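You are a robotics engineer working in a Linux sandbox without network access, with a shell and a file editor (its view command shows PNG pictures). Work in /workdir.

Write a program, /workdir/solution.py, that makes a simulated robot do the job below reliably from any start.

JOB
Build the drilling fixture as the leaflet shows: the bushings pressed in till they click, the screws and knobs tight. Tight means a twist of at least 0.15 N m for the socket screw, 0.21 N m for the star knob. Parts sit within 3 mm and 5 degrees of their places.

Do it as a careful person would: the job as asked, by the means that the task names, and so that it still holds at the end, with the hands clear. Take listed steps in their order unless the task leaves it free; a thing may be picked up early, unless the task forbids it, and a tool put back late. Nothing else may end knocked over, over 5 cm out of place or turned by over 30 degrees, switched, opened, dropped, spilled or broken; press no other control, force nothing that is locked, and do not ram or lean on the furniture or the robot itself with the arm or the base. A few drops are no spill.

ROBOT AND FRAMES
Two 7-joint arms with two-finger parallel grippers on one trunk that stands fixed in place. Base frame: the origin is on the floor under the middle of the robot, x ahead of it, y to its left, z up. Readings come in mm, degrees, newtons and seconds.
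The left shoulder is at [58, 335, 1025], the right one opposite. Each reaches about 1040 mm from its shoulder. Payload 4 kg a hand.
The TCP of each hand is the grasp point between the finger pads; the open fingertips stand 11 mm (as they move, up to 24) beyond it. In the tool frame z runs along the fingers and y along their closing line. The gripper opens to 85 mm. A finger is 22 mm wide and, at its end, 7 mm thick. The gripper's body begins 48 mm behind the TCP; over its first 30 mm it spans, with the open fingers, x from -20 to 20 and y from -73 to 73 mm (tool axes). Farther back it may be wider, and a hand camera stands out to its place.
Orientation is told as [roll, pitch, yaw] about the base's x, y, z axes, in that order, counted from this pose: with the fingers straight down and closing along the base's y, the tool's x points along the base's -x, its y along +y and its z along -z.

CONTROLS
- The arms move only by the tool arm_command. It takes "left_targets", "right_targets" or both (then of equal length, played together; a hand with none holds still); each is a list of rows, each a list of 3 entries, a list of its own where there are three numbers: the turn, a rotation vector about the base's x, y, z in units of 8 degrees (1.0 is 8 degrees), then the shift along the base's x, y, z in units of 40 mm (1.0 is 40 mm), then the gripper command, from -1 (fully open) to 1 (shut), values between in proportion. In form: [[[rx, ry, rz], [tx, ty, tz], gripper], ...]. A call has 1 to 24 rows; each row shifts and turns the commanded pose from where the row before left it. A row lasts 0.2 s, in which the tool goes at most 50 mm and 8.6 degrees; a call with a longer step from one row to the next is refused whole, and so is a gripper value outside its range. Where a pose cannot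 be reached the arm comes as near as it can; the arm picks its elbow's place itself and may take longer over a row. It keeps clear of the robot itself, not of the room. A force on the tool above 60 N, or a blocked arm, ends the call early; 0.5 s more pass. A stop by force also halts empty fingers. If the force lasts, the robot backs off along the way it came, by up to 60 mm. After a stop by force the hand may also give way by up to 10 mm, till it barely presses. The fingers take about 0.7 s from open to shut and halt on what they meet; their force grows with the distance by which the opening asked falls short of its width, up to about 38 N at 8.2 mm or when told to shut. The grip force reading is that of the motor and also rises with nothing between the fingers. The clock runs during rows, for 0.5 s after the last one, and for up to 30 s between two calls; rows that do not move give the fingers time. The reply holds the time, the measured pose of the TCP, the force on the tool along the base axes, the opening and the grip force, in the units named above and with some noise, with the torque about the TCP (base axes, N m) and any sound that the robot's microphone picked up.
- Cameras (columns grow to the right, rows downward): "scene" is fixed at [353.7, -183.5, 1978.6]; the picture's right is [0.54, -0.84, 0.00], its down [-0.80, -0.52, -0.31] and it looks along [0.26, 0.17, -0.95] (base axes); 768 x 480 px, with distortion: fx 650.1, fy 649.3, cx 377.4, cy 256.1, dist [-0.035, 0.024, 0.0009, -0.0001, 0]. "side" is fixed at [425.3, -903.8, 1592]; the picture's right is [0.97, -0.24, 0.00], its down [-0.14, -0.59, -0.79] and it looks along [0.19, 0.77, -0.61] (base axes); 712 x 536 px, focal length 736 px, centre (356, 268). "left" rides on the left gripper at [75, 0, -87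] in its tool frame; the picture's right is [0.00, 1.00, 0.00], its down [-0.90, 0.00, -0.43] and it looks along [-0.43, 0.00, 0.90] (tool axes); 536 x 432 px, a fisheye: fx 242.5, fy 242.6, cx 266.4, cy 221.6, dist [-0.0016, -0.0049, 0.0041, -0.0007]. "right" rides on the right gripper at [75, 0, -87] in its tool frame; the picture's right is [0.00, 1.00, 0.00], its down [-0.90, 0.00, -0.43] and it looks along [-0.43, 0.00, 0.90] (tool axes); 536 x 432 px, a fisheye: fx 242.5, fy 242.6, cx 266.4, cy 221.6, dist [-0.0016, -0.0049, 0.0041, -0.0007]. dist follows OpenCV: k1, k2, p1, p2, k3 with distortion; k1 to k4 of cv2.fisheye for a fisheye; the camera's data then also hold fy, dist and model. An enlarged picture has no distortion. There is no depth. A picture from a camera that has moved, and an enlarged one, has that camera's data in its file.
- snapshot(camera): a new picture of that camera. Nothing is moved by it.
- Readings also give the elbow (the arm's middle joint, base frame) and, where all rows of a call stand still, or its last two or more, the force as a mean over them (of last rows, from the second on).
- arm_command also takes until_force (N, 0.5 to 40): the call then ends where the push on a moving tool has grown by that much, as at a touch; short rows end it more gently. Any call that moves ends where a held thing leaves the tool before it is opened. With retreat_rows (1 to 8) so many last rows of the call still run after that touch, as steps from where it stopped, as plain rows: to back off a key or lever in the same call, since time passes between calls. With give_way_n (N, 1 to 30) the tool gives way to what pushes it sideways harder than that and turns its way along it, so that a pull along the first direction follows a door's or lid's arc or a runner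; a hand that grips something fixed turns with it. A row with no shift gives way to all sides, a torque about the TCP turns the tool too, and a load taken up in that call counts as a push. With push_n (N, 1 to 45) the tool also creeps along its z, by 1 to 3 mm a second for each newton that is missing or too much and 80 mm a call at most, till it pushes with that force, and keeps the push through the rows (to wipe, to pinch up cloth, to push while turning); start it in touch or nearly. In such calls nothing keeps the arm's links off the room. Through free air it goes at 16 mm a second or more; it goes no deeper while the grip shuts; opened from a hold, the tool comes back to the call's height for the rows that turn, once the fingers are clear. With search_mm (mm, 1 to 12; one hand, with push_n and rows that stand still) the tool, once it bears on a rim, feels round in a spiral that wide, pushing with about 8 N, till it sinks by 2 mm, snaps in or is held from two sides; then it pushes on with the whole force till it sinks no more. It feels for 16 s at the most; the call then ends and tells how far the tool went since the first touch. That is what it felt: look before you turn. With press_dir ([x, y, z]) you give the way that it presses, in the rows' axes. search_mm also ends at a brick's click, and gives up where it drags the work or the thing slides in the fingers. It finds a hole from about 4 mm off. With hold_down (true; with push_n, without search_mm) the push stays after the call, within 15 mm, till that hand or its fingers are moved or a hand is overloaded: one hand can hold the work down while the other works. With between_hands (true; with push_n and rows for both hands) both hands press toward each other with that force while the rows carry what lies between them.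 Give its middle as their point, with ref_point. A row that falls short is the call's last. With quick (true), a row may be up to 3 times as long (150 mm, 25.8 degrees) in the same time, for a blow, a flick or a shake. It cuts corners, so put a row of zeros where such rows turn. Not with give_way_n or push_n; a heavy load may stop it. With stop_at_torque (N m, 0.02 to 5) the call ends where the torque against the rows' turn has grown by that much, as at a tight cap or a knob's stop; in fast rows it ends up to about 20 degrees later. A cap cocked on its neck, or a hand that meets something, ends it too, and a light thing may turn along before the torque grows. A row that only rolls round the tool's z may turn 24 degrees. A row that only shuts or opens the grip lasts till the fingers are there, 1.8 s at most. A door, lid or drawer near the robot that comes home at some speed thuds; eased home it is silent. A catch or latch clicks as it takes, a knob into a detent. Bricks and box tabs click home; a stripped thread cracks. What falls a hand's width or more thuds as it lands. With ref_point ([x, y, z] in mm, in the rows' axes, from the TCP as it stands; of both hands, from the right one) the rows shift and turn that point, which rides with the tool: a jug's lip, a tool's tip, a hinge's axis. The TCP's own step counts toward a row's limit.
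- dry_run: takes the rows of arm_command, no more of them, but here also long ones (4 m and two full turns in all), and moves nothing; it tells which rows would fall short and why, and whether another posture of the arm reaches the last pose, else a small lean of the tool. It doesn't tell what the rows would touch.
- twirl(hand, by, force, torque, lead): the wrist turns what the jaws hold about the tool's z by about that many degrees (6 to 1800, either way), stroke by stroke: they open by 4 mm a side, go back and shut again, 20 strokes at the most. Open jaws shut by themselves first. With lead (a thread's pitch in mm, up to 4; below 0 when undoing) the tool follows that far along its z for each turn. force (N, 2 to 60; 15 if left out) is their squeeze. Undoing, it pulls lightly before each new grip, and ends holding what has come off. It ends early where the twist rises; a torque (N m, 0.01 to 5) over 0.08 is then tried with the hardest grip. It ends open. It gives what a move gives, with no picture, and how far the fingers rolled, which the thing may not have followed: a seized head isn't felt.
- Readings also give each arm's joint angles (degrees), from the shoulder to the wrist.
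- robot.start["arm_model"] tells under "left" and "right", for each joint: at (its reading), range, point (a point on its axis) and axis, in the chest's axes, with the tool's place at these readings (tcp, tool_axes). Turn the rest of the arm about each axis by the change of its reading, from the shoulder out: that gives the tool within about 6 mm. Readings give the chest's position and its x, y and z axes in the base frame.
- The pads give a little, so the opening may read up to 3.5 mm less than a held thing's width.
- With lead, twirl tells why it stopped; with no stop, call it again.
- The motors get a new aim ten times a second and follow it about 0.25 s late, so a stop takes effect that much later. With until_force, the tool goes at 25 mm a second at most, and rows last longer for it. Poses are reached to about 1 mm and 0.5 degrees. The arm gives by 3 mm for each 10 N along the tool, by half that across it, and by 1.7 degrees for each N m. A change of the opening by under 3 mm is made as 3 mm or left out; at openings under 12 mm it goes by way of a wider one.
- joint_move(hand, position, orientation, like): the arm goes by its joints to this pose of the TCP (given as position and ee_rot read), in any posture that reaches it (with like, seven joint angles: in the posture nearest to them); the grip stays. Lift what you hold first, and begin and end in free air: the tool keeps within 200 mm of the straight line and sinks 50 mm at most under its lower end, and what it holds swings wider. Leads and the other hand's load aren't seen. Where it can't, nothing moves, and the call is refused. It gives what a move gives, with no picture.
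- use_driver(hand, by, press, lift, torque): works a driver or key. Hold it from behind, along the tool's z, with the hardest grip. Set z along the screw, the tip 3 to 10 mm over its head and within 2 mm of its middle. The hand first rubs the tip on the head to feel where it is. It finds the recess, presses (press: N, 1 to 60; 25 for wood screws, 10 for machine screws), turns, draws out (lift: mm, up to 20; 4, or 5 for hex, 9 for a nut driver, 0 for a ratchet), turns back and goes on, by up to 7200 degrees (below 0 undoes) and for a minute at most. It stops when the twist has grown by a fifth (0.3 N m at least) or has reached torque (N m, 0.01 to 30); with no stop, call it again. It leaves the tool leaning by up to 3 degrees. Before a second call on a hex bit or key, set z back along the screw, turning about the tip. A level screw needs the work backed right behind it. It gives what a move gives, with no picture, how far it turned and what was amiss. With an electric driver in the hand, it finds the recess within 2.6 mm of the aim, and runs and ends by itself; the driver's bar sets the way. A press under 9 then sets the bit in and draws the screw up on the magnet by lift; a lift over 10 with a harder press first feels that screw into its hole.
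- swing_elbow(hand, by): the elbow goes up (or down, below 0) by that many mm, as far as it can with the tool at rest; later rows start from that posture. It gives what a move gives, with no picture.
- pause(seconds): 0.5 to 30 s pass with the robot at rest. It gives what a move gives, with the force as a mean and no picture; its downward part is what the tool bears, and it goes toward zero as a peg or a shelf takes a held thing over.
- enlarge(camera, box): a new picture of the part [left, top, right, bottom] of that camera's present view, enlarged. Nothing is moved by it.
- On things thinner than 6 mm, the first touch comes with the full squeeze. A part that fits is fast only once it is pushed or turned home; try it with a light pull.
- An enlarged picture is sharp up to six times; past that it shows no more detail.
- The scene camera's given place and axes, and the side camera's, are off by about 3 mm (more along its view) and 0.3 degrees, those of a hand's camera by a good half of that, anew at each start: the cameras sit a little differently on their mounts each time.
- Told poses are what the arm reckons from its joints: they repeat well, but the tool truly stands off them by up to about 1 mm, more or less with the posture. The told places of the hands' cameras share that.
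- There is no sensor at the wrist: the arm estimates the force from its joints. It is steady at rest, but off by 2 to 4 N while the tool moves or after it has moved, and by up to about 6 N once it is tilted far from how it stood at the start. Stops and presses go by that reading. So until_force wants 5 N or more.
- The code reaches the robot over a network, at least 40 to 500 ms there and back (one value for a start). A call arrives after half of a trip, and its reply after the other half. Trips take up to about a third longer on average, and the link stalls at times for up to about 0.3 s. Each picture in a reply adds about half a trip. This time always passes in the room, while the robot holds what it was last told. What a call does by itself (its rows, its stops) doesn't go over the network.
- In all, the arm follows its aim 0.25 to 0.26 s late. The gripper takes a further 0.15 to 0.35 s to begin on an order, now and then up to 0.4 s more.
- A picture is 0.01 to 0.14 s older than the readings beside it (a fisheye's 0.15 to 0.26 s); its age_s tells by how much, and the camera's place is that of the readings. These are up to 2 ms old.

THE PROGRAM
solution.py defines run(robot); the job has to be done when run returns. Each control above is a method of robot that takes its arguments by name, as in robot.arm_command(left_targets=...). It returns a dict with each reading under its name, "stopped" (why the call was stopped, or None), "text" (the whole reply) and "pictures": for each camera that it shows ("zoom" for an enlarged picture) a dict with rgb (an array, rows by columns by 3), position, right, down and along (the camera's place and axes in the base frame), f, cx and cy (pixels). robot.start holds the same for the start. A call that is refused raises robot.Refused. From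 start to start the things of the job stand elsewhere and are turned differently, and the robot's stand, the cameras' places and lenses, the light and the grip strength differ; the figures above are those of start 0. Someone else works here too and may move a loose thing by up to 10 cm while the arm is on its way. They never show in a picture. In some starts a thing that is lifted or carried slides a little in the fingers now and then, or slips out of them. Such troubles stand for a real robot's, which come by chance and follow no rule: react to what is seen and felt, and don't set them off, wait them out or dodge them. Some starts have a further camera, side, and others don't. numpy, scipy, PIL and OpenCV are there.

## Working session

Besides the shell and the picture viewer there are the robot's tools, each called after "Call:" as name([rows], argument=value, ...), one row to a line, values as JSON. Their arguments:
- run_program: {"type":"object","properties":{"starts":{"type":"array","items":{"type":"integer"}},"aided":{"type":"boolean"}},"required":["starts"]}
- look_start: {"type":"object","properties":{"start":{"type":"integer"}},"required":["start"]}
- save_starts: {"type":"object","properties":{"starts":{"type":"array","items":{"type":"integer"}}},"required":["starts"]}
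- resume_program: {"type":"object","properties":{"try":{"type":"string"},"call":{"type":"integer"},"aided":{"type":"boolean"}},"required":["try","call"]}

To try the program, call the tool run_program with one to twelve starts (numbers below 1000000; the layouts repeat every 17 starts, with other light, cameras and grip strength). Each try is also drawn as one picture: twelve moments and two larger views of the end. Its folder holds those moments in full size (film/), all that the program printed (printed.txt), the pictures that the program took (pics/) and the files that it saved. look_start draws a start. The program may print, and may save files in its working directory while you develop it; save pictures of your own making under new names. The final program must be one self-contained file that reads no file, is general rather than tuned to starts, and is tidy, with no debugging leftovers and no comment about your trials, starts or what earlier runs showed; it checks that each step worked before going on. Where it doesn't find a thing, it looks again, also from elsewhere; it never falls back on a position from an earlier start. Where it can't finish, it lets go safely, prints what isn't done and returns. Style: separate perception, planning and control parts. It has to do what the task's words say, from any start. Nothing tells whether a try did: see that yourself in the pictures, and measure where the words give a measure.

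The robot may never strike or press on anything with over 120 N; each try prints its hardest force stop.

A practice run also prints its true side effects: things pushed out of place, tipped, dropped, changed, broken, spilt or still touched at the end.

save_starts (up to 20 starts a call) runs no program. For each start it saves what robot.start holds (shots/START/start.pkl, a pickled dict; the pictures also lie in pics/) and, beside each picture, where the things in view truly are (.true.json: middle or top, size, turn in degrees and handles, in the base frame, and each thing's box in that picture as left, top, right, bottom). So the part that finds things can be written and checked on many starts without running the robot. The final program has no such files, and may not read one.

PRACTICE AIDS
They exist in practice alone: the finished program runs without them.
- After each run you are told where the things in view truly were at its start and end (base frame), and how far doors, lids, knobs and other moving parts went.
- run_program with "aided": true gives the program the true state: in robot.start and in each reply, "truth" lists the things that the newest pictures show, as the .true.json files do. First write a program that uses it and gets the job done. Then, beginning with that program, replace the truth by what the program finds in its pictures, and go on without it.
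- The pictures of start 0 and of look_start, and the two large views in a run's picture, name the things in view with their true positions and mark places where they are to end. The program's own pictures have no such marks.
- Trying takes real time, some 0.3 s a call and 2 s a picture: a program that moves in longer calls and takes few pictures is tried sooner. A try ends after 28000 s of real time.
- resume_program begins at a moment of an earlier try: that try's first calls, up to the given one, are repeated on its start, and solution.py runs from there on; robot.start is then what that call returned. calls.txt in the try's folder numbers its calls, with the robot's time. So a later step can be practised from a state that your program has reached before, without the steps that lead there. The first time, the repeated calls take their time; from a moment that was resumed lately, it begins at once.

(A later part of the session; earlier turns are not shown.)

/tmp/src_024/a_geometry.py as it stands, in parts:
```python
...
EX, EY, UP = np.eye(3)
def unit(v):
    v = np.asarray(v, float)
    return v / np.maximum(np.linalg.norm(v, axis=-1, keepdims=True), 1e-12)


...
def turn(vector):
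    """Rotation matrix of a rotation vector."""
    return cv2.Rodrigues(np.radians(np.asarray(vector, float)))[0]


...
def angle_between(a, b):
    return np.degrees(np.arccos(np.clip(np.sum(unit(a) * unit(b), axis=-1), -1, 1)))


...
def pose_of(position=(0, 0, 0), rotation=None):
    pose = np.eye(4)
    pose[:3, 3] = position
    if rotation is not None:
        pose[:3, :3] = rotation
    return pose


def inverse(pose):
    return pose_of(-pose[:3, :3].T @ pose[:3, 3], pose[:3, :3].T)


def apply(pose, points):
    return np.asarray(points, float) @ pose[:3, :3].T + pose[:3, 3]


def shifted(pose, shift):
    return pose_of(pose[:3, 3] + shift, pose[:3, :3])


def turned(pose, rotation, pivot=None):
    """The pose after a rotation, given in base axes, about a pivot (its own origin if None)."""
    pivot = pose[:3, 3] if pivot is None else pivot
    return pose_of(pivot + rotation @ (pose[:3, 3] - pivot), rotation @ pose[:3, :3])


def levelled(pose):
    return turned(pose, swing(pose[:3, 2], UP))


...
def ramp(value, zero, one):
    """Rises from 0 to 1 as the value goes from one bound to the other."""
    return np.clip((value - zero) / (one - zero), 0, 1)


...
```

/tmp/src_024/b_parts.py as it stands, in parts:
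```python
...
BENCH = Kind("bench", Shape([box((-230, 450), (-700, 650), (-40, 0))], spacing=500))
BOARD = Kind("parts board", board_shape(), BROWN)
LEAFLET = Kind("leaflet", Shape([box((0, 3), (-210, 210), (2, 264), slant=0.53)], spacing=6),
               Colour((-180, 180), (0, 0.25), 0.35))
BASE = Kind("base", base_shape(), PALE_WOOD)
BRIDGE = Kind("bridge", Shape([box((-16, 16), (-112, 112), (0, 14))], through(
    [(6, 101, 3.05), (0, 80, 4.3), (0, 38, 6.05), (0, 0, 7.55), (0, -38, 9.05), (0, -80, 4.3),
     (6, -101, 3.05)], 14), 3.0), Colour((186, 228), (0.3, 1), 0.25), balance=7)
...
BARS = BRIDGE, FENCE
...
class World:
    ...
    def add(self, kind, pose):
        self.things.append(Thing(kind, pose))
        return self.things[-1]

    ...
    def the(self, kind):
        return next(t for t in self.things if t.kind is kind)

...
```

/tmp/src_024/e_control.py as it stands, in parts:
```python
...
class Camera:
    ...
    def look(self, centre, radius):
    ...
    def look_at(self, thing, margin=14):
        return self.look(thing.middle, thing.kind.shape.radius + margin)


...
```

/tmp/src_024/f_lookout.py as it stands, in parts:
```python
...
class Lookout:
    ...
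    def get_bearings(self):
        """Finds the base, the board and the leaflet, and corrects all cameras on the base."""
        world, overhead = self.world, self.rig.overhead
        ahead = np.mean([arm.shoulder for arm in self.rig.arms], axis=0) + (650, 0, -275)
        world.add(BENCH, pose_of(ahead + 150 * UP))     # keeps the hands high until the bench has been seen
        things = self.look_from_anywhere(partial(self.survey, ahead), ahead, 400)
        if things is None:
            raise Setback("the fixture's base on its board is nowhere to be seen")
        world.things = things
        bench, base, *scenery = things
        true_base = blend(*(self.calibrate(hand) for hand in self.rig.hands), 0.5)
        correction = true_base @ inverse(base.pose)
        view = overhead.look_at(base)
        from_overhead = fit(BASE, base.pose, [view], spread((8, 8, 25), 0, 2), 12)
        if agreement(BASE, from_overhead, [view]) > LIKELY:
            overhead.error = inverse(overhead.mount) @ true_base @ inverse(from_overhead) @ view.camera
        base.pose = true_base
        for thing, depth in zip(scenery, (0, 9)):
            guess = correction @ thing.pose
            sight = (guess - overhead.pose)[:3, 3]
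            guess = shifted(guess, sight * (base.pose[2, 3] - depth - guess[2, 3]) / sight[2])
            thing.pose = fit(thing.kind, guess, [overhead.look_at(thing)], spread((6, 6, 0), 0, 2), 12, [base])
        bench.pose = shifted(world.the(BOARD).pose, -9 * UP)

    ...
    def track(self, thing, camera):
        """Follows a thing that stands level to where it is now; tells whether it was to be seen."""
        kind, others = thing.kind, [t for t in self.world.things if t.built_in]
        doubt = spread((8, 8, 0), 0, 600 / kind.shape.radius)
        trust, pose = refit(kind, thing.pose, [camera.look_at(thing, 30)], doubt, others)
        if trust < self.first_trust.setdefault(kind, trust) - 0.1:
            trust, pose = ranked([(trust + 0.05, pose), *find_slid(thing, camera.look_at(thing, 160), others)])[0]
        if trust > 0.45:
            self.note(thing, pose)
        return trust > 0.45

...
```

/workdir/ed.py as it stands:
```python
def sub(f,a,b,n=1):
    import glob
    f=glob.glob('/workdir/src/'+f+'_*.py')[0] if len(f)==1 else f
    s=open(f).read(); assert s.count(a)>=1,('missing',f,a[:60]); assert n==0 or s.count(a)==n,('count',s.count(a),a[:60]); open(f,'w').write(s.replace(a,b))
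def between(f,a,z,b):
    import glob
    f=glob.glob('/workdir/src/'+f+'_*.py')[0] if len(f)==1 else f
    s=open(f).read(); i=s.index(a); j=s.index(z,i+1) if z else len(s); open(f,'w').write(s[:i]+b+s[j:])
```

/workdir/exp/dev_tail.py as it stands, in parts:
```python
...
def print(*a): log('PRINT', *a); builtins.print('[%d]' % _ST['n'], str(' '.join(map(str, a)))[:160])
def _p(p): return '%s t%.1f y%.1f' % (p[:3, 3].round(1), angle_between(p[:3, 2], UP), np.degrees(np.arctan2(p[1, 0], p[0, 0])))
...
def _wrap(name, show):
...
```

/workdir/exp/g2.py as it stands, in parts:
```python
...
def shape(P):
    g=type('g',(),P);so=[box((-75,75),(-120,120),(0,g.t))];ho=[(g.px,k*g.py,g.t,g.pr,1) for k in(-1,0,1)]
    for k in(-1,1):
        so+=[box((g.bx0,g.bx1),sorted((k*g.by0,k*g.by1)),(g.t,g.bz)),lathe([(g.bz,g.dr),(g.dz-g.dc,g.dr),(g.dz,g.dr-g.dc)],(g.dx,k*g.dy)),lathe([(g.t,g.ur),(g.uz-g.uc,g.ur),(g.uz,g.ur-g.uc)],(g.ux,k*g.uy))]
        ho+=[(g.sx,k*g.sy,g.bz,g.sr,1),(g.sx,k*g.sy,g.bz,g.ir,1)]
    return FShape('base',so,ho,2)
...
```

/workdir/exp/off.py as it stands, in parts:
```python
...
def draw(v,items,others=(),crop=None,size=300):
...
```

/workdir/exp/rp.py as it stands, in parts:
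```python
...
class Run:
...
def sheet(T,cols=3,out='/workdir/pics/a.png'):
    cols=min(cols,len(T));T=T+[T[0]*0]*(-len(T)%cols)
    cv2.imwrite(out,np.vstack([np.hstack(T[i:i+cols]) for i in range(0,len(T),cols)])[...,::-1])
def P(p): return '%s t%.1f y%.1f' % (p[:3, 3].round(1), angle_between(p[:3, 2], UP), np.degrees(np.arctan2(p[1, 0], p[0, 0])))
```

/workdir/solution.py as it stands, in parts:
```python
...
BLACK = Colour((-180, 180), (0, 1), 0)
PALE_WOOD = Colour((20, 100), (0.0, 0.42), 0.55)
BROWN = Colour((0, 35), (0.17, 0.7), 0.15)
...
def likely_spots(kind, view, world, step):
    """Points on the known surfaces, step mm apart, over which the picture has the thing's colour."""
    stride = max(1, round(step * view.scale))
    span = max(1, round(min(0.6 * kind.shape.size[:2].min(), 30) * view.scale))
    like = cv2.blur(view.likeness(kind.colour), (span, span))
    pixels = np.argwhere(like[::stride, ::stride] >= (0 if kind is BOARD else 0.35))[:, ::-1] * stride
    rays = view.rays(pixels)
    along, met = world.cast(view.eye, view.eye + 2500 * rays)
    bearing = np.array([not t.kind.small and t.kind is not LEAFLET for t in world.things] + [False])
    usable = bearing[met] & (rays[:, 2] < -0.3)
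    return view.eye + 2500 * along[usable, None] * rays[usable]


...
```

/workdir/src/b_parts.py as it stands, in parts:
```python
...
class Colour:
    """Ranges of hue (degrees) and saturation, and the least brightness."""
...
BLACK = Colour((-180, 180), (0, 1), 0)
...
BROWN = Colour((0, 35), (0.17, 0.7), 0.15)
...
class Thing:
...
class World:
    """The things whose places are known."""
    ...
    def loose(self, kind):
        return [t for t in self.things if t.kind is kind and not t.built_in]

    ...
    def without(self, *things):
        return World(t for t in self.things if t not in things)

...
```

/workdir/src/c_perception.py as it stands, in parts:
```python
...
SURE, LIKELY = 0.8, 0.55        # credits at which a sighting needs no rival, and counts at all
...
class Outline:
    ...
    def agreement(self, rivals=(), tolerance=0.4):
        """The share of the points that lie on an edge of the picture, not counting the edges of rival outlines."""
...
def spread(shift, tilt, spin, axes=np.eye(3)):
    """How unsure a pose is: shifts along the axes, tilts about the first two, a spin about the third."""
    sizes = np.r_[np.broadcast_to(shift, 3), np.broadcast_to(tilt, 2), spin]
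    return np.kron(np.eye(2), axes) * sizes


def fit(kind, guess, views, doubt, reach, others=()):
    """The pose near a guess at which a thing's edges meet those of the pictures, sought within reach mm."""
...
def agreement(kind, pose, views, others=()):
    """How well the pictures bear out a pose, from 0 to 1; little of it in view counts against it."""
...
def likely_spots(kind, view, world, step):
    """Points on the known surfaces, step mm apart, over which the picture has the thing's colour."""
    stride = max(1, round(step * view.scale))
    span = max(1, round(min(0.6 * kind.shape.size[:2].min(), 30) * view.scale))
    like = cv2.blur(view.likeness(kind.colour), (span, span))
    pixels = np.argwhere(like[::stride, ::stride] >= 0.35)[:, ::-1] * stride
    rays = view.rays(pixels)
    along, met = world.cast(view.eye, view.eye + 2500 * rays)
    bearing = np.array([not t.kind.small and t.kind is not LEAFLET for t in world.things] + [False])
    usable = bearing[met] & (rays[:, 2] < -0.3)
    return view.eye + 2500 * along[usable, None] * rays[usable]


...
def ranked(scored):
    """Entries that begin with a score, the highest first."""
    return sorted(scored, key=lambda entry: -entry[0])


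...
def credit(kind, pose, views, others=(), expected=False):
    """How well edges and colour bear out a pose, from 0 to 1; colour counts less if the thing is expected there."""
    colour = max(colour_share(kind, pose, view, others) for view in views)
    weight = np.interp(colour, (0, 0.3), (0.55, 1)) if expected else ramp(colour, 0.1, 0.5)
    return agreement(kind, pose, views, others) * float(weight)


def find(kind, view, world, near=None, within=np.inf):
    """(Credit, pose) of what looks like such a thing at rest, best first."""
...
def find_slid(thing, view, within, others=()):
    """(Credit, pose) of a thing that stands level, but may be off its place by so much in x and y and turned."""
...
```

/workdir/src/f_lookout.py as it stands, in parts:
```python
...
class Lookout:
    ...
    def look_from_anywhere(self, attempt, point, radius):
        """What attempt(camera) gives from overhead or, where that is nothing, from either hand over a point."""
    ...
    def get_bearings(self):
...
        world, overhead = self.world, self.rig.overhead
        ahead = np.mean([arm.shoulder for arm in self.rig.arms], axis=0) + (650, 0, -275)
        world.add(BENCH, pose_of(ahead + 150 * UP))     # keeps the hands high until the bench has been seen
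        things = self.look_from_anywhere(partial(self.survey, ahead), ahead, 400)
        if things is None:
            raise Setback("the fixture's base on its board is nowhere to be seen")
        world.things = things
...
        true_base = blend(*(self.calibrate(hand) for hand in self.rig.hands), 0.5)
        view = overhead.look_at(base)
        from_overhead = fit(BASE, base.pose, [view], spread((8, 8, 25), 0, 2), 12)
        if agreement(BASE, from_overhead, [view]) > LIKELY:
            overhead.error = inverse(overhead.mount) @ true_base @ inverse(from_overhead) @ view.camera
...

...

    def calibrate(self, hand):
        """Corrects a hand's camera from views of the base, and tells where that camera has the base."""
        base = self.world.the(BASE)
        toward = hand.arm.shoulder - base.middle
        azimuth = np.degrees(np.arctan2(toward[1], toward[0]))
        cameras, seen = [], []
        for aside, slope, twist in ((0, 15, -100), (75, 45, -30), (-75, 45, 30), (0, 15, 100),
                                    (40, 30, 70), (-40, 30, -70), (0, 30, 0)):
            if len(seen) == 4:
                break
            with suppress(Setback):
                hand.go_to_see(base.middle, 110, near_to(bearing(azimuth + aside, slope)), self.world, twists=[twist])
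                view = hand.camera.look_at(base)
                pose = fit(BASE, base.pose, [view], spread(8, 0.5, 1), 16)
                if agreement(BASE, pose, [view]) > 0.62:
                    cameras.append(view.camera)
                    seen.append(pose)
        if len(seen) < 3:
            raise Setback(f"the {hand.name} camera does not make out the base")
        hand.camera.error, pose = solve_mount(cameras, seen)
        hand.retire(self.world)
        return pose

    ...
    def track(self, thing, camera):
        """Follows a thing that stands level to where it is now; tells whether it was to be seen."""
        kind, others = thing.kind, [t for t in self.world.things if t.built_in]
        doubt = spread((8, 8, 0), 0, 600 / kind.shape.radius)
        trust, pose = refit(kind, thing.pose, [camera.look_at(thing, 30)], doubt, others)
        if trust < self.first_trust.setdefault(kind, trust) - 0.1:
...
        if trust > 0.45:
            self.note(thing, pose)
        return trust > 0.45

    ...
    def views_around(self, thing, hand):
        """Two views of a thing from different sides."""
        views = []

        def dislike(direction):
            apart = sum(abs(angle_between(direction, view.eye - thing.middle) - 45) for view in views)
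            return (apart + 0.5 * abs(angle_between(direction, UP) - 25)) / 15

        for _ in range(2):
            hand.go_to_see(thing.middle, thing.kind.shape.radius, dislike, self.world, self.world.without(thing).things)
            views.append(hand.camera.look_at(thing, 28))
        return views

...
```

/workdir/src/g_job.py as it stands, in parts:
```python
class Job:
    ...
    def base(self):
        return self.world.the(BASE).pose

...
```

```bash
cd /workdir; export OMP_NUM_THREADS=1; PYTHONPATH=. python - <<'E'
from ed import *
sub('b','PALE_WOOD = Colour((20, 100), (0.0, 0.42), 0.55)','PALE_WOOD = Colour((0, 175), (0, 0.36), 0.55)')
sub('c','like[::stride, ::stride] >= (0 if kind is BOARD else 0.35))','like[::stride, ::stride] >= 0.35)')
sub('f','''        """Finds the base, the board and the leaflet, and corrects all cameras on the base."""''','''        """Finds the base and the board, corrects all cameras on the base, and then finds the leaflet."""''')
sub('f','''        bench, base, *scenery = things
''','''        bench, base, board = things
''')
sub('f','''        correction = true_base @ inverse(base.pose)
''','')
between('f','''        base.pose = true_base
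''','''    def calibrate(''','''        base.pose = board.pose = true_base
        board.pose = find_slid(board, overhead.look_at(board, 100), (100, 100), [base])[1]
        bench.pose = shifted(board.pose, -9 * UP)
        self.look_from_anywhere(self.seek_leaflet, base.middle, 400)

    @staticmethod
    def survey(ahead, camera):
        """The bench, the base and the board as a camera has them, or None."""
        for height in (0, 45, -45, 90, -90):
            overview = camera.look(ahead, 900)
            for _, rough in find(BASE, overview, World([Thing(BENCH, pose_of(ahead + height * UP))]), ahead, 420)[:1]:
                view = camera.look_at(Thing(BASE, rough))
                poses = [fit(BASE, turned(levelled(rough), turn(flip * UP)), [view], spread((8, 8, 25), 0, 2), 8)
                         for flip in (0, 180)]
                trust, pose = ranked((agreement(BASE, pose, [view]), pose) for pose in poses)[0]
                board_trust, board = find_slid(Thing(BOARD, pose), overview, (160, 160))
                if trust > LIKELY and board_trust > 0.45:
                    return [Thing(BENCH, shifted(board, -9 * UP)), Thing(BASE, pose), Thing(BOARD, board)]
        return None

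    def seek_leaflet(self, camera):
        """Looks for the leaflet behind the board; tells whether the sighting is beyond doubt."""
        leaflet = Thing(LEAFLET, self.world.the(BENCH).pose @ pose_of(300 * EX))
        trust, pose = find_slid(leaflet, camera.look_at(leaflet, 300), (130, 300))
        if trust > self.first_trust.get(LEAFLET, 0.42):
            self.first_trust[LEAFLET] = trust
            self.world.things = self.world.without(*self.world.loose(LEAFLET)).things + [Thing(LEAFLET, pose)]
        return trust > 0.62

''')
sub('f','''        base.pose = board.pose = true_base
        board.pose = find_slid(board, overhead.look_at(board, 100), (100, 100), [base])[1]
''','''        base.pose, board.pose = true_base, true_base @ inverse(base.pose) @ board.pose
        board.pose = fit(BOARD, board.pose, [overhead.look_at(board)], spread((6, 6, 0), 0, 2), 12, [base])
''')
sub('f','''ranked([(trust + 0.05, pose), *find_slid(thing, camera.look_at(thing, 160), others)])[0]''',
 '''ranked([(trust + 0.05, pose), find_slid(thing, camera.look_at(thing, 160), (160, 160), others)])[0]''')
E
sed -n 38,92p src/f_lookout.py; grep -n "find_slid" -B6 -A4 src/f_lookout.py | tail -14; cat exp/mock.py | head -90; grep -n "find_slid\|wrap\|for n in" exp/dev_tail.py | head
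```

```text
                hand.retire(self.world)
        return result

    def get_bearings(self):
        """Finds the base and the board, corrects all cameras on the base, and then finds the leaflet."""
        world, overhead = self.world, self.rig.overhead
        ahead = np.mean([arm.shoulder for arm in self.rig.arms], axis=0) + (650, 0, -275)
        world.add(BENCH, pose_of(ahead + 150 * UP))     # keeps the hands high until the bench has been seen
        things = self.look_from_anywhere(partial(self.survey, ahead), ahead, 400)
        if things is None:
            raise Setback("the fixture's base on its board is nowhere to be seen")
        world.things = things
        bench, base, board = things
        true_base = blend(*(self.calibrate(hand) for hand in self.rig.hands), 0.5)
        view = overhead.look_at(base)
        from_overhead = fit(BASE, base.pose, [view], spread((8, 8, 25), 0, 2), 12)
        if agreement(BASE, from_overhead, [view]) > LIKELY:
            overhead.error = inverse(overhead.mount) @ true_base @ inverse(from_overhead) @ view.camera
        base.pose, board.pose = true_base, true_base @ inverse(base.pose) @ board.pose
        board.pose = fit(BOARD, board.pose, [overhead.look_at(board)], spread((6, 6, 0), 0, 2), 12, [base])
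        bench.pose = shifted(board.pose, -9 * UP)
        self.look_from_anywhere(self.seek_leaflet, base.middle, 400)

    @staticmethod
    def survey(ahead, camera):
        """The bench, the base and the board as a camera has them, or None."""
        for height in (0, 45, -45, 90, -90):
            overview = camera.look(ahead, 900)
            for _, rough in find(BASE, overview, World([Thing(BENCH, pose_of(ahead + height * UP))]), ahead, 420)[:1]:
                view = camera.look_at(Thing(BASE, rough))
                poses = [fit(BASE, turned(levelled(rough), turn(flip * UP)), [view], spread((8, 8, 25), 0, 2), 8)
                         for flip in (0, 180)]
                trust, pose = ranked((agreement(BASE, pose, [view]), pose) for pose in poses)[0]
                board_trust, board = find_slid(Thing(BOARD, pose), overview, (160, 160))
                if trust > LIKELY and board_trust > 0.45:
                    return [Thing(BENCH, shifted(board, -9 * UP)), Thing(BASE, pose), Thing(BOARD, board)]
        return None

    def seek_leaflet(self, camera):
        """Looks for the leaflet behind the board; tells whether the sighting is beyond doubt."""
        leaflet = Thing(LEAFLET, self.world.the(BENCH).pose @ pose_of(300 * EX))
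        trust, pose = find_slid(leaflet, camera.look_at(leaflet, 300), (130, 300))
        if trust > self.first_trust.get(LEAFLET, 0.42):
            self.first_trust[LEAFLET] = trust
            self.world.things = self.world.without(*self.world.loose(LEAFLET)).things + [Thing(LEAFLET, pose)]
        return trust > 0.62

    def calibrate(self, hand):
        """Corrects a hand's camera from views of the base, and tells where that camera has the base."""
        base = self.world.the(BASE)
        toward = hand.arm.shoulder - base.middle
        azimuth = np.degrees(np.arctan2(toward[1], toward[0]))
        cameras, seen = [], []
        for aside, slope, twist in ((0, 15, -100), (75, 45, -30), (-75, 45, 30), (0, 15, 100),
                                    (40, 30, 70), (-40, 30, -70), (0, 30, 0)):
82-            self.world.things = self.world.without(*self.world.loose(LEAFLET)).things + [Thing(LEAFLET, pose)]
83-        return trust > 0.62
--
137-    def track(self, thing, camera):
138-        """Follows a thing that stands level to where it is now; tells whether it was to be seen."""
139-        kind, others = thing.kind, [t for t in self.world.things if t.built_in]
140-        doubt = spread((8, 8, 0), 0, 600 / kind.shape.radius)
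141-        trust, pose = refit(kind, thing.pose, [camera.look_at(thing, 30)], doubt, others)
142-        if trust < self.first_trust.setdefault(kind, trust) - 0.1:
143:            trust, pose = ranked([(trust + 0.05, pose), find_slid(thing, camera.look_at(thing, 160), (160, 160), others)])[0]
144-        if trust > 0.45:
145-            self.note(thing, pose)
146-        return trust > 0.45
147-
"""Whole job with ideal perception and kinematics only: python3 exp/mock.py [layouts]"""
exec(open('/workdir/exp/rp.py').read())
for f in sorted(glob.glob('/workdir/src/[e-g]_*.py')): exec(compile(open(f).read(),f,'exec'))
import builtins,traceback
def worlds():
    if os.path.exists('/workdir/exp/worlds.pkl'): return pickle.load(open('/workdir/exp/worlds.pkl','rb'))
    PO=pickle.load(open('/workdir/exp/poses.pkl','rb'));W={}
    for st in PO:
        w=setup(st)[3]
        for n,p in PO[st]: w.add(TN[n],p)
        W[st]=w
    for st,d in((2,'011_start2'),(4,'015_start4'),(9,'010_start9'),(11,'011_start11')):
        R=Run(d);W[st]=R[[r[0] for r in R.rec].index('plan_transfer')][1][2]
    W={s:[(t.kind.name,t.pose) for t in w.things] for s,w in W.items()};pickle.dump(W,open('/workdir/exp/worlds.pkl','wb'));return W
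WS=worlds()
class Bot:
    class Refused(Exception): pass
    def __init__(s): s.start=pickle.load(open('/workdir/shots/0/start.pkl','rb'));s.r=dict(s.start);s.width=0;s.rows=0
    def set(s,h,p):
        s.r=dict(s.r);s.r[h.name+'_position']=p[:3,3];s.r[h.name+'_ee_rot']=Rotation.from_matrix(p[:3,:3]@R0).as_euler('xyz',degrees=True)
        s.r[h.name+'_elbow']=h.arm.elbow(p,.6);s.r[h.name+'_joint angles']=h.arm.joints(p);return s.r
    def arm_command(s,**a):
        h=s.job.rig.hands['right_targets' in a];p=h.pose
        for r,t,g in a[h.name+'_targets']:
            assert length(r)*8<8.6 and length(t)*40<50;p=shifted(turned(p,turn(np.array(r)*8)),np.array(t)*40);s.rows+=1
        s.set(h,p);s.r[h.name+'_finger_gap']=(1-g)*42.5 if g<1 else s.width if h.gap>s.width else h.gap;return s.r
    def dry_run(s,**a): return {}
    def joint_move(s,**a): print('MEND');return s.r
def top(w,name=''):
    im=np.full((450,1000,3),255,np.uint8)
    for t in w.things:
        for s in t.kind.shape.solids:
            p=apply(t.pose,s.corners);h=cv2.convexHull(np.c_[520-p[:,1],940-p[:,0]].astype(np.int32))
            cv2.polylines(im,[h],True,(0,0,255) if t.kind is BRIDGE else (255,0,0) if t.kind in PARTS else (0,0,0),1)
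        if t.kind is BRIDGE: p=apply(t.pose,(0,100,0));cv2.circle(im,(int(520-p[1]),int(940-p[0])),5,(0,0,255),-1)
    return label(im,name)
def one(st,seed=0,only=False):
    out=[];globals()['print']=lambda *a:out.append(' '.join(map(str,a)))
    b=Bot();j=b.job=Job(b);w=j.world;L=j.lookout
    for n,p in WS[st]: w.add(KINDS[n],p.copy())
    rng=np.random.default_rng(seed)
    for t in [t for k in (SCREW,KNOB,BRIDGE,FENCE) for t in w.loose(k)] if seed>=100 else ():
        home=np.array({SCREW:(89,-195),KNOB:(0,305),BRIDGE:(0,250),FENCE:(0,182)}[t.kind]);o=w.without(t);B=w.the(BOARD).pose
        for _ in range(300):
            xy=rng.uniform((-180,-290),(185,455))
            if length(xy-home)>330: continue
            rot=turn(rng.uniform(0,360)*UP)@turn((83 if t.kind is SCREW else 90*(rng.random()<.08) if t.kind is KNOB else 0)*EX)
            p=o.settle(t.kind,pose_of(apply(B,(*xy,0))-rot@t.kind.shape.middle,rot));pts=apply(p,t.kind.shape.points)
            if room(pts+2*UP,o)>.5 and room(pts,o.without(w.the(BOARD),w.the(BENCH)))>4 and pts[:,2].max()-B[2,3]<(38 if t.kind is KNOB else 15 if t.kind is SCREW else t.kind.shape.top+8) and pts[:,2].min()<B[2,3]+1 and (p[2,2]>.999 or t.kind.small or pts[:,2].min()<B[2,3]-5): t.pose=p;break
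    for t in [t for t in w.things if t.kind in PARTS] if 0<seed<100 else ():
        for _ in range(20):
            p=turned(shifted(t.pose,np.r_[rng.uniform(-70,70,2),0]),turn(rng.uniform(-30,30)*UP));o=w.without(t)
            if t.kind in(RED,YELLOW,GREEN,PIN):
                if rng.random()<.6: break
                p=pose_of(p[:3,3],turn(rng.uniform(0,360)*UP)@turn(rng.choice(t.kind.tilts[1:])*EX))
            p=o.settle(t.kind,p)
            if room(apply(p,t.kind.shape.points)+3*UP,o)>1 and apply(p,t.kind.shape.points)[:,2].min()<751 and abs(p[2,2]-t.pose[2,2])<(2 if t.kind.small else .01): t.pose=p;break
    if only: return j
    def noisy(t,h):
        L.views_around(t,h)
        if seed: t.pose=L.rested(t.kind,turned(shifted(t.pose,rng.normal(0,(.4,.4,.8))),turn(rng.normal(0,1.5,3) if t.kind.small else t.pose[:3,:3]@rng.normal(0,(.2,1.2,.2))),t.middle),w.without(t))
    L.get_bearings=L.review=L.review_base=L.clear_view;L.measure=noisy;L.confirm=lambda *a:np.eye(4);L.measure_load=lambda *a:None
    L.base_seen_by=lambda h:j.base;L.pair_of_views=lambda *a:[];Camera.look=lambda s,*a:type('V',(),dict(eye=s.pose[:3,3]))
    L.seated=lambda seat,t,v,base:inverse(seat.pose(base))@t.pose
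    def srch(k): raise Setback('lost '+k.name)
    L.search=srch
    def fasten(seat):
        b.width=0;j.hover_over(seat,20);t=j.parts[seat];t.pose=pose_of(seat.pose(j.base)[:3,3],t.pose[:3,:3]);j.finished.add(seat);return True
    j.tighten=j.press=fasten;n=[0]
    def pt(*a):
        t=time.time();tr=PT(*a);n[0]+=1
        if tr.arm: b.width=tr.grasp.width
        if n[0]%2==0 and (tr.cost>2 or not tr.fitting): print('  ',a[0].kind.name,a[0].middle.round(),'NONE' if not tr.arm else '%s c%.1f l%.0f/%.0f w%.0f %s %.0fs'%(tr.arm.name[0]+('' if tr.grasp.exact else ' ROUGH%.1f'%tr.grasp.cost),tr.cost,angle_between(tr.pick[:3,2],-UP),angle_between(tr.put[:3,2],-UP),tr.grasp.width,'fit' if tr.fitting else (tr.put@inverse(tr.grasp.tool))[:3,3].round(),time.time()-t))
        return tr
    cache={}
    def PT(*a):
        if n[0]%2==0 or seed: cache[0]=PT0(*a)
        return cache[0]
    def ps(*a): b.width=32;return PS0(*a)
    def pp(*a): r=PP0(*a);b.width*=r is None;r is None or print('   push',a[0].kind.name,(a[1]-a[0].middle).round(),a[2].round(),r is not None);return r
    globals().update(plan_transfer=pt,plan_slide=ps,plan_push=pp);t0=time.time()
    try: j.build()
    except Setback as e: print('GIVEUP',e)
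    except Exception: print(traceback.format_exc()[-900:])
    j.finish()
    return f'== {st}/{seed} picks {n[0]//2} rows {b.rows} {time.time()-t0:.0f}s\n'+'\n'.join(o for o in out if 'is built' not in o and (not seed or os.environ.get('V') or not o.startswith('   ') or 'NONE' in o or 'push' in o))
PT0,PS0,PP0=plan_transfer,plan_slide,plan_push
def job(a): return one(*map(int,a.split('/')))
if __name__=='__main__':
    from multiprocessing import Pool
3:# ---- development wrapper (not part of the final program) ----
41:def _wrap(name, show):
54:_wrap('fit', lambda a, r: a[0].name + ' ' + _p(r) + ' ' + _d(a[0], a[1], r))
55:_wrap('refit', lambda a, r: '%s %.2f %s %s' % (a[0].name, r[0], _p(r[1]), _d(a[0], a[1], r[1])))
56:_wrap('credit', lambda a, r: '%s %.2f' % (a[0].name, r))
57:_wrap('agreement', lambda a, r: '%s %.2f' % (a[0].name, r))
58:_wrap('find', lambda a, r: '%s %s %s' % (a[0].name, np.array([s for s, _ in r[:3]]), _p(r[0][1])) if r and r[0][0] > .35 else '')
59:_wrap('plan_transfer', lambda a, r: 'NONE' if r.arm is None else '%s %s c%.1f fit=%d exact=%d w%.1f/%.1f pick %s put %s' % (a[0].kind.name, r.arm.name, r.cost, r.fitting, r.grasp.exact, r.grasp.width, r.grasp.opening, _p(r.pick), _p(r.put)))
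60:_wrap('plan_route', lambda a, r: 'NONE' if r is None else '')
61:_wrap('solve_mount', lambda a, r: '%s %s base %s' % (r[0][:3, 3], turn_vector(r[0][:3, :3]), _p(r[1])))
```

```bash
cd /workdir; export OMP_NUM_THREADS=1; PYTHONPATH=. python - <<'E'
from ed import *
between('f','''    def seek_leaflet(''','''    def calibrate(''','''    def seek_leaflet(self, camera):
        """Looks for the leaflet behind the board, so that the hands can keep off it; tells whether it was seen."""
        guess = Thing(LEAFLET, self.world.the(BENCH).pose @ pose_of(300 * EX))
        trust, pose = find_slid(guess, camera.look_at(guess, 300), (130, 300))
        if trust > 0.6:
            self.world.add(LEAFLET, pose)
        return trust > 0.6

''')
sub('f','''            trust, pose = ranked([(trust + 0.05, pose), find_slid(thing, camera.look_at(thing, 160), (160, 160), others)])[0]
''','''            elsewhere = find_slid(thing, camera.look_at(thing, 160), (160, 160), others)
            trust, pose = ranked([(trust + 0.05, pose), elsewhere])[0]
''')
sub('exp/dev_tail.py',"_wrap('plan_route'","_wrap('find_slid', lambda a, r: '%s %.2f %s' % (a[0].kind.name, r[0], _p(r[1])))\n_wrap('plan_route'")
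E
grep -E "PRINT|plan_transfer|plan_push|>> (push|lay_down)|refit bridge" runs/024_start116/log.txt | cut -c1-190 | head -50
```

```text
[80 115s]   #134 plan_transfer bridge left c1.2 fit=1 exact=1 w32.0/41.0 pick [718.4 466.6 766.5] t179.8 y-27.0 put [705.1  50.7 816.3] t180.0 y90.1 (0.1s)
[88 173s]   #188 refit bridge 0.97 [717.4 463.5 744.7] t4.4 y-118.2 d[0.   0.01 0.01] a0.1 (0.1s)
[88 173s]   #189 plan_transfer bridge left c1.3 fit=1 exact=1 w32.0/41.0 pick [717.5 465.5 770.7] t175.6 y-28.0 put [705.1  50.7 816.3] t180.0 y90.1 (0.0s)
[102 196s] PRINT INJECT bridge [717. 463. 780.]
[103 197s] PRINT Setback: the bridge is not between the fingers.
[131 203s]   #228 plan_transfer bridge left c1.8 fit=1 exact=1 w32.0/41.0 pick [719.2 468.2 766.1] t180.0 y-26.1 put [705.1  50.7 816.3] t180.0 y90.1 (0.0s)
[139 222s]   #282 refit bridge 0.89 [719.3 468.2 739.8] t0.5 y-115.9 d[-0.01 -0.01 -0.  ] a0.1 (0.1s)
[139 222s]   #283 plan_transfer bridge left c1.8 fit=1 exact=1 w32.0/41.0 pick [719.3 468.2 766.7] t180.0 y-25.9 put [705.1  50.7 816.3] t180.0 y90.1 (0.0s)
[152 247s] PRINT INJECT bridge [714. 317. 816.]
[153 248s] PRINT Setback: the bridge is not between the fingers.
[181 254s]   #344 plan_transfer bridge left c2.4 fit=1 exact=1 w32.0/41.0 pick [715.5 338.  778.3] t171.2 y11.7 put [705.1  50.7 818.3] t180.0 y90.1 (0.1s)
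[189 278s]   #398 refit bridge 0.98 [714.6 331.2 755.9] t9.6 y-77.6 d[-0.    0.    0.01] a0.0 (0.2s)
[189 278s]   #399 plan_transfer bridge left c2.1 fit=1 exact=1 w32.0/41.0 pick [714.8 335.6 782.9] t170.3 y12.1 put [705.1  50.7 816.3] t180.0 y90.1 (0.0s)
[211 311s] PRINT INJECT bridge [707. 134. 812.]
[212 311s] PRINT Setback: the bridge is not between the fingers.
[241 320s]   #460 plan_transfer bridge left c5.2 fit=0 exact=1 w14.0/23.0 pick [737.2  95.9 800.9] t171.2 y67.0 put [591.  492.  776.4] t130.0 y30.0 (8.2s)
[250 351s]   #514 refit bridge 0.80 [749.6 105.3 783.1] t90.1 y44.5 d[ 0.02 -0.07 -0.08] a0.2 (1.3s)
[250 351s]   #515 plan_transfer bridge right c6.1 fit=0 exact=1 w14.0/23.0 pick [731.7  80.7 810.5] t160.2 y67.4 put [ 570.7 -279.7  784.3] t127.2 y14.4 (2.5s)
[266 391s] >> lay_down right
[300 412s]   #577 plan_transfer NONE (5.8s)
[308 438s]   #631 refit bridge 0.98 [ 586.9 -252.9  763.8] t179.9 y118.2 d[ 0.01 -0.   -0.01] a0.2 (0.1s)
[308 438s]   #632 plan_transfer NONE (1.5s)
[308 438s] >> push bridge
[315 456s] PRINT Setback: the fingers cannot get at the bridge.
[333 462s]   #660 plan_transfer NONE (1.4s)
[341 478s]   #714 refit bridge 0.99 [ 597.6 -271.7  763.7] t179.8 y118.8 d[ 0. -0. -0.] a0.0 (0.1s)
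[341 478s]   #715 plan_transfer NONE (1.3s)
[341 478s] >> push bridge
[348 496s] PRINT Setback: the fingers cannot get at the bridge.
[367 504s]   #743 plan_transfer NONE (1.4s)
[375 520s]   #797 refit bridge 0.99 [ 588.1 -254.6  763.3] t179.9 y118.5 d[0. 0. 0.] a0.0 (0.1s)
[375 520s]   #798 plan_transfer NONE (1.3s)
[375 520s] >> push bridge
[382 538s] PRINT Setback: the fingers cannot get at the bridge.
[400 545s]   #826 plan_transfer NONE (1.5s)
[408 560s]   #880 refit bridge 0.98 [ 597.9 -273.   763.9] t179.8 y119.1 d[-0.    0.01 -0.  ] a0.1 (0.1s)
[408 560s]   #881 plan_transfer NONE (1.3s)
[408 560s] >> push bridge
[415 576s] PRINT Setback: the fingers cannot get at the bridge.
[434 585s]   #909 plan_transfer NONE (1.5s)
[442 600s]   #963 refit bridge 0.99 [ 588.  -255.2  763.5] t179.9 y118.6 d[ 0.01 -0.01  0.  ] a0.1 (0.1s)
[442 600s]   #964 plan_transfer NONE (1.6s)
[442 600s] >> push bridge
[449 618s] PRINT Setback: the fingers cannot get at the bridge.
[467 624s]   #992 plan_transfer NONE (1.3s)
[475 639s]   #1046 refit bridge 0.99 [ 595.1 -267.2  763.4] t179.9 y119.4 d[-0.    0.01 -0.  ] a0.1 (0.1s)
[475 639s]   #1047 plan_transfer NONE (1.4s)
[475 639s] >> push bridge
[482 656s] PRINT Setback: the fingers cannot get at the bridge.
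[501 665s]   #1075 plan_transfer NONE (1.2s)
```

View /workdir/runs/024_start116/film.png

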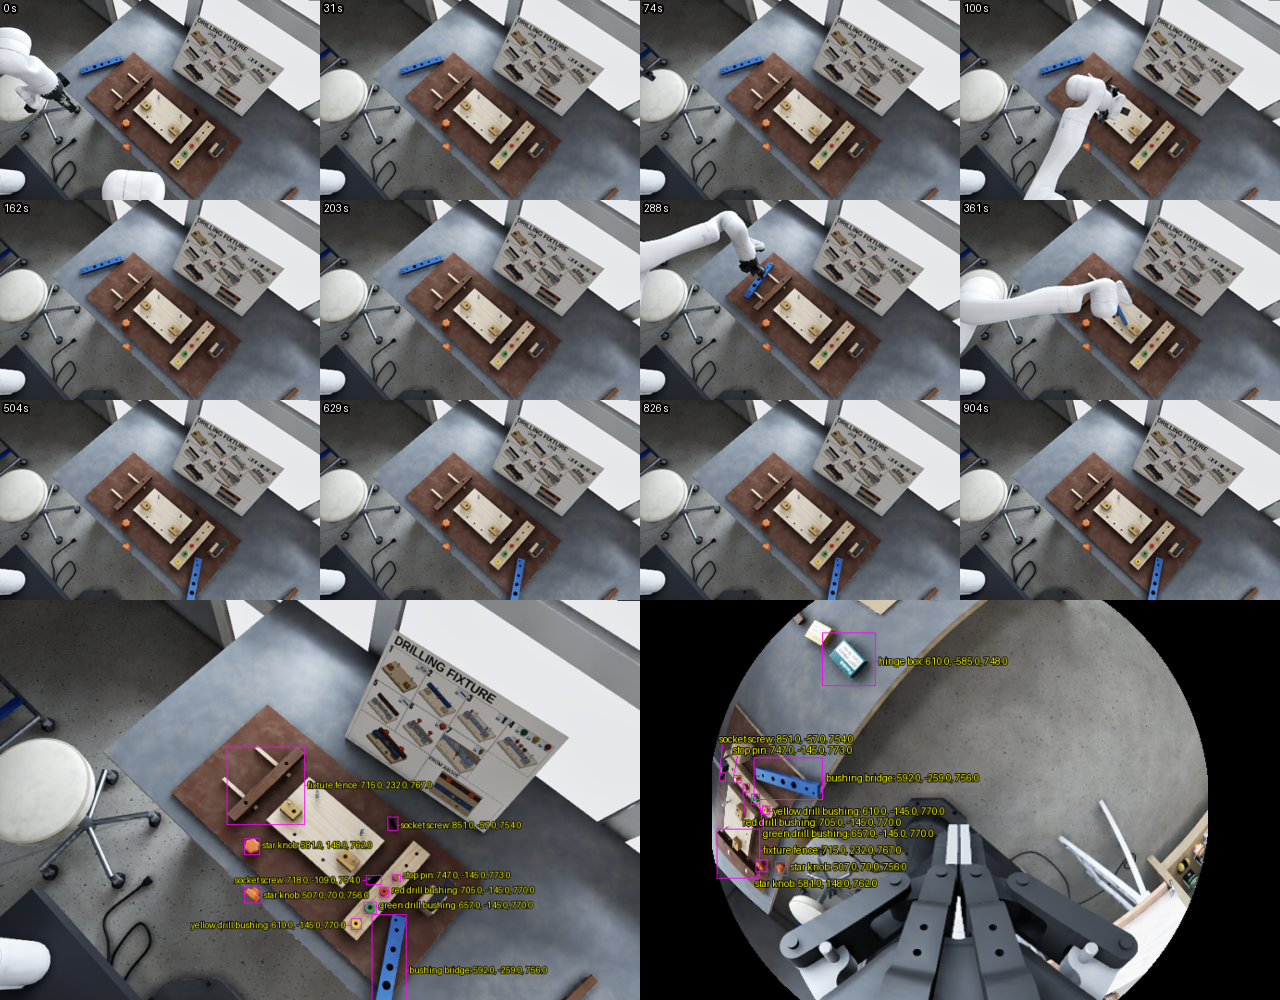

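```bash
cd /workdir; export OMP_NUM_THREADS=1; python - <<'E'
exec(open('/workdir/exp/rp.py').read())
R=Run('024_start116');_,a,r=R[514];p=r[1];V=a[2];O=a[4];m=apply(p,BRIDGE.shape.middle);T=[]
F=[turned(p,turn(180*ax),m) for ax in (0*UP,*p[:3,:3].T)]
for f in F: print(P(f),f[:3,2].round(1),round(credit(BRIDGE,f,V,O),3))
for v in V:
    print(unit(v.eye-m)@p[:3,:3]);T.append(draw(v,[(BRIDGE,p)],O,(m,125),620))
sheet(T,2)
E
```

```text
[749.6 105.3 783.1] t90.1 y44.5 [-0.9  0.4 -0. ] 0.799
[736.6 110.7 783.1] t89.9 y44.5 [ 0.9 -0.4  0. ] 0.79
[736.6 110.7 783.1] t89.9 y-135.5 [ 0.9 -0.4  0. ] 0.781
[749.6 105.3 783.1] t90.1 y-135.5 [-0.9  0.4 -0. ] 0.773
[-0.84 -0.53  0.11]
[-0.97  0.23 -0.07]
```

View /workdir/pics/a.png

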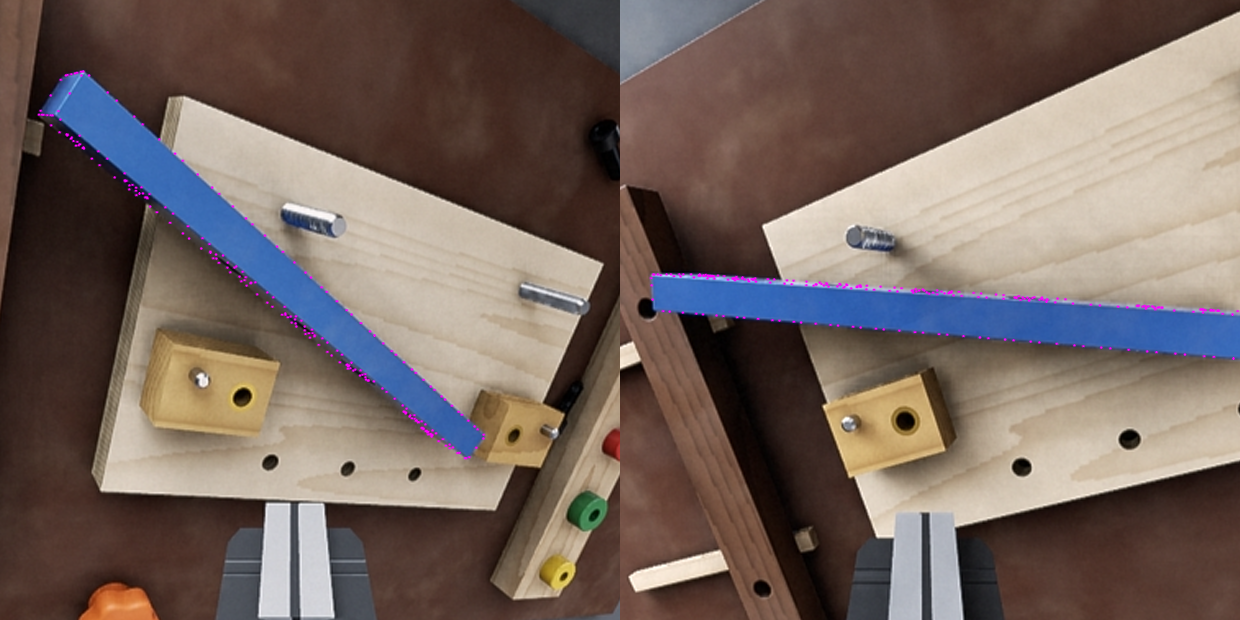

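```bash
cd /workdir; export OMP_NUM_THREADS=1; PYTHONPATH=. python - <<'E'
from ed import *
sub('f','''        """Two views of a thing from different sides."""''','''        """Two views of a thing from different sides; of a bar they show the face with the holes."""''')
sub('f','''            return (apart + 0.5 * abs(angle_between(direction, UP) - 25)) / 15
''','''            edge_on = (thing.kind in BARS) * ramp(abs(direction @ thing.pose[:3, 2]), 0.6, 0)
            return (apart + 0.5 * abs(angle_between(direction, UP) - 25)) / 15 + 6 * edge_on
''')
E
cat runs/0{15,16,17,21,22,23}_*/printed.txt | grep Setback | sed 's/left \|right //' | cut -c1-90 | sort | uniq -c | sort -rn; ls -d runs/0{15,16,17,21,22,23}_* | wc -l; for d in 112 230; do echo == $d; grep -E "PRINT|knob" runs/024_start$d/log.txt | tail -12 | cut -c1-170; done
```

```text
      3 Setback: the socket screw is not between the fingers.
      3 Setback: the screw sits badly in the fingers.
      1 [988] Setback: the fence cannot be pushed along.
      1 [983] Setback: no socket screw is to be seen.
      1 [974] Setback: the star knob is no longer where it was.
      1 [969] Setback: the fence cannot be pushed along.
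      1 [966] Setback: the star knob cannot be made out in the fingers.
      1 [955] Setback: the fence cannot be pushed along.
      1 [945] Setback: the star knob is not where it was seen.
      1 [931] Setback: the fence cannot be pushed along.
      1 [927] Setback: the star knob is no longer where it was.
      1 [913] Setback: the fixture's base is not where it was.
      1 [911] Setback: the star knob cannot be made out in the fingers.
      1 [911] Setback: the fence does not keep still in the fingers.
      1 [906] Setback: the fence cannot be pushed along.
      1 [896] Setback: the yellow bushing is not between the fingers.
      1 [882] Setback: the fence cannot be pushed along.
      1 [858] Setback: the fence cannot be pushed along.
      1 [847] Setback: the star knob cannot be made out in the fingers.
      1 [834] Setback: the fence cannot be pushed along.
      1 [820] Setback: the socket screw is not where it was seen.
      1 [810] Setback: the fence cannot be pushed along.
      1 [773] Setback: the star knob cannot be made out in the fingers.
      1 [770] Setback: the fingers cannot get at the fence.
      1 [769] Setback: no socket screw is to be seen.
      1 [607] Setback: the turning was stopped: the grip shut on nothing.
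      1 [607] Setback: the socket screw is not where it was seen.
      1 [573] Setback: no socket screw is to be seen.
      1 [537] Setback: the turning was stopped: the grip shut on nothing.
      1 [508] Setback: the fingers missed the socket screw.
      1 [482] Setback: the arm cannot follow its route.
      1 [477] Setback: the screw bears only 0.07 N m.
      1 [468] Setback: the fingers missed the socket screw.
      1 [442] Setback: joint_move was refused: it found no way there; nothing moved.
      1 [419] Setback: the fingers missed the socket screw.
      1 [418] Setback: the arm cannot follow its route.
      1 [412] Setback: the screw is not in its seat.
      1 [409] Setback: the turning was stopped: the grip shut on nothing.
      1 [385] Setback: the turning was stopped: the grip shut on nothing.
      1 [364] Setback: the fingers missed the socket screw.
      1 [364] Setback: joint_move was refused: it found no way there; nothing moved.
      1 [360] Setback: the socket screw is not where it was seen.
      1 [353] Setback: the arm cannot follow its route.
      1 [349] Setback: the socket screw is not between the fingers.
      1 [344] Setback: the screw sits badly in the fingers.
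      1 [329] Setback: the fingers missed the socket screw.
      1 [319] Setback: the socket screw is not between the fingers.
      1 [316] Setback: the fingers missed the socket screw.
      1 [311] Setback: the socket screw is not between the fingers.
      1 [302] Setback: the fingers missed the socket screw.
      1 [290] Setback: the arm cannot follow its route.
      1 [286] Setback: the screw does not keep still in the fingers.
      1 [284] Setback: the fingers missed the socket screw.
      1 [284] Setback: the fingers cannot get at the socket screw.
      1 [281] Setback: the socket screw is not between the fingers.
      1 [265] Setback: the socket screw is not between the fingers.
      1 [255] Setback: the fingers cannot get at the socket screw.
      1 [245] Setback: the socket screw is not between the fingers.
      1 [237] Setback: the fingers missed the socket screw.
      1 [236] Setback: the socket screw is not between the fingers.
      1 [233] Setback: the arm cannot follow its route.
      1 [227] Setback: the fingers cannot get at the socket screw.
      1 [217] Setback: the socket screw is not between the fingers.
      1 [216] Setback: the socket screw is not between the fingers.
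      1 [196] Setback: the socket screw cannot be pushed along.
      1 [182] Setback: the socket screw is not between the fingers.
      1 [179] Setback: the arm cannot follow its route.
      1 [168] Setback: the fingers cannot get at the bridge.
      1 [166] Setback: the socket screw is not between the fingers.
      1 [152] Setback: the fingers cannot get at the bridge.
      1 [134] Setback: the bridge is not between the fingers.
      1 [1332] Setback: the hand has no free way.
      1 [1294] Setback: the knob is not in its seat.
      1 [1182] Setback: the fingers cannot get at the star knob.
      1 [1164] Setback: the fingers cannot get at the star knob.
      1 [1145] Setback: the fingers cannot get at the star knob.
      1 [1143] Setback: no socket screw is to be seen.
      1 [1138] Setback: the knob does not keep still in the fingers.
      1 [1114] Setback: the star knob cannot be made out in the fingers.
      1 [1102] Setback: the fixture's base is not where it was.
      1 [1039] Setback: the knob does not keep still in the fingers.
      1 [1033] Setback: the fence cannot be made out in the fingers.
      1 [1027] Setback: the star knob is not where it was seen.
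      1 [1003] Setback: the star knob is no longer where it was.
      1 Setback: the star knob is no longer where it was.
      1 Setback: the screw bears only 0.13 N m.
      1 Setback: the green bushing is not between the fingers.
      1 Setback: the fingers missed the socket screw.
43
== 112
[1289 1939s]   #1925 refit star knob 0.55 [703.4 -82.1 794.6] t0.5 y-165.7 d[-0.17 -0.   -2.89] a1.3 (0.6s)
[1289 1939s]   #1926 refit star knob 0.65 [703.  -81.8 794.9] t0.8 y-165.3 d[-0.69  0.12 -2.6 ] a1.2 (0.7s)
[1289 1939s]   SEATED left knob [-0.1 -0.1  5.1] t0.6 y-165.3
[1300 1957s]   #1932 fit star knob [893.9 -23.7 750.3] t67.5 y89.8 d[-0.01 -0.02  0.  ] a0.2 (0.0s)
[1300 1957s]   #1933 credit star knob 0.69 (0.0s)
[1327 1992s]   #1949 fit star knob [893.9 -23.6 750.3] t67.5 y89.7 d[-0.   -0.01  0.  ] a0.1 (0.0s)
[1327 1992s]   #1950 credit star knob 0.69 (0.0s)
[1336 1992s] >> seated left knob star knob
[1336 1992s]   #1964 refit star knob 0.93 [776.6 -82.3 793.9] t0.2 y-164.8 d[-0.02 -0.13 -0.93] a0.6 (0.0s)
[1336 1992s]   SEATED left knob [-0.  -0.1  4.2] t0.2 y-164.8
[1336 1992s] PRINT Not done: left screw, right screw, yellow bushing, green bushing, left knob, right knob, stop pin.
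[1336 1992s] PRINT real 2610 cpu 667 sim 1992 MB 417
== 230
[1116 1818s]   #1432 refit star knob 0.67 [703.8 -81.7 795. ] t2.5 y-164.9 d[ 0.34 -0.36 -2.96] a2.6 (0.6s)
[1116 1818s]   SEATED left knob [ 0.  -0.1  4.4] t0.2 y-165.0
[1128 1838s]   #1443 fit star knob [558.1  -2.  749.6] t1.4 y29.9 d[0.11 0.05 0.  ] a0.4 (0.0s)
[1128 1838s]   #1444 credit star knob 1.00 (0.0s)
[1152 1880s]   #1460 fit star knob [558.1  -2.  749.6] t1.5 y29.9 d[0.13 0.06 0.  ] a0.5 (0.0s)
[1152 1880s]   #1461 credit star knob 1.00 (0.0s)
[1161 1880s] >> seated left knob star knob
[1161 1880s]   #1475 refit star knob 0.46 [774.4 -80.2 794.4] t0.5 y-156.1 d[-0.02 -0.16  0.36] a9.1 (0.3s)
[1161 1880s]   #1476 refit star knob 0.95 [775.2 -81.3 795.3] t1.5 y-165.4 d[ 0.3  -1.37  1.25] a1.6 (0.0s)
[1161 1880s]   SEATED left knob [ 0.6 -1.3  5.6] t1.5 y-165.2
[1161 1880s] PRINT Not done: left screw, right screw, yellow bushing, green bushing, left knob, right knob, stop pin.
[1161 1880s] PRINT real 2099 cpu 378 sim 1880 MB 414
```

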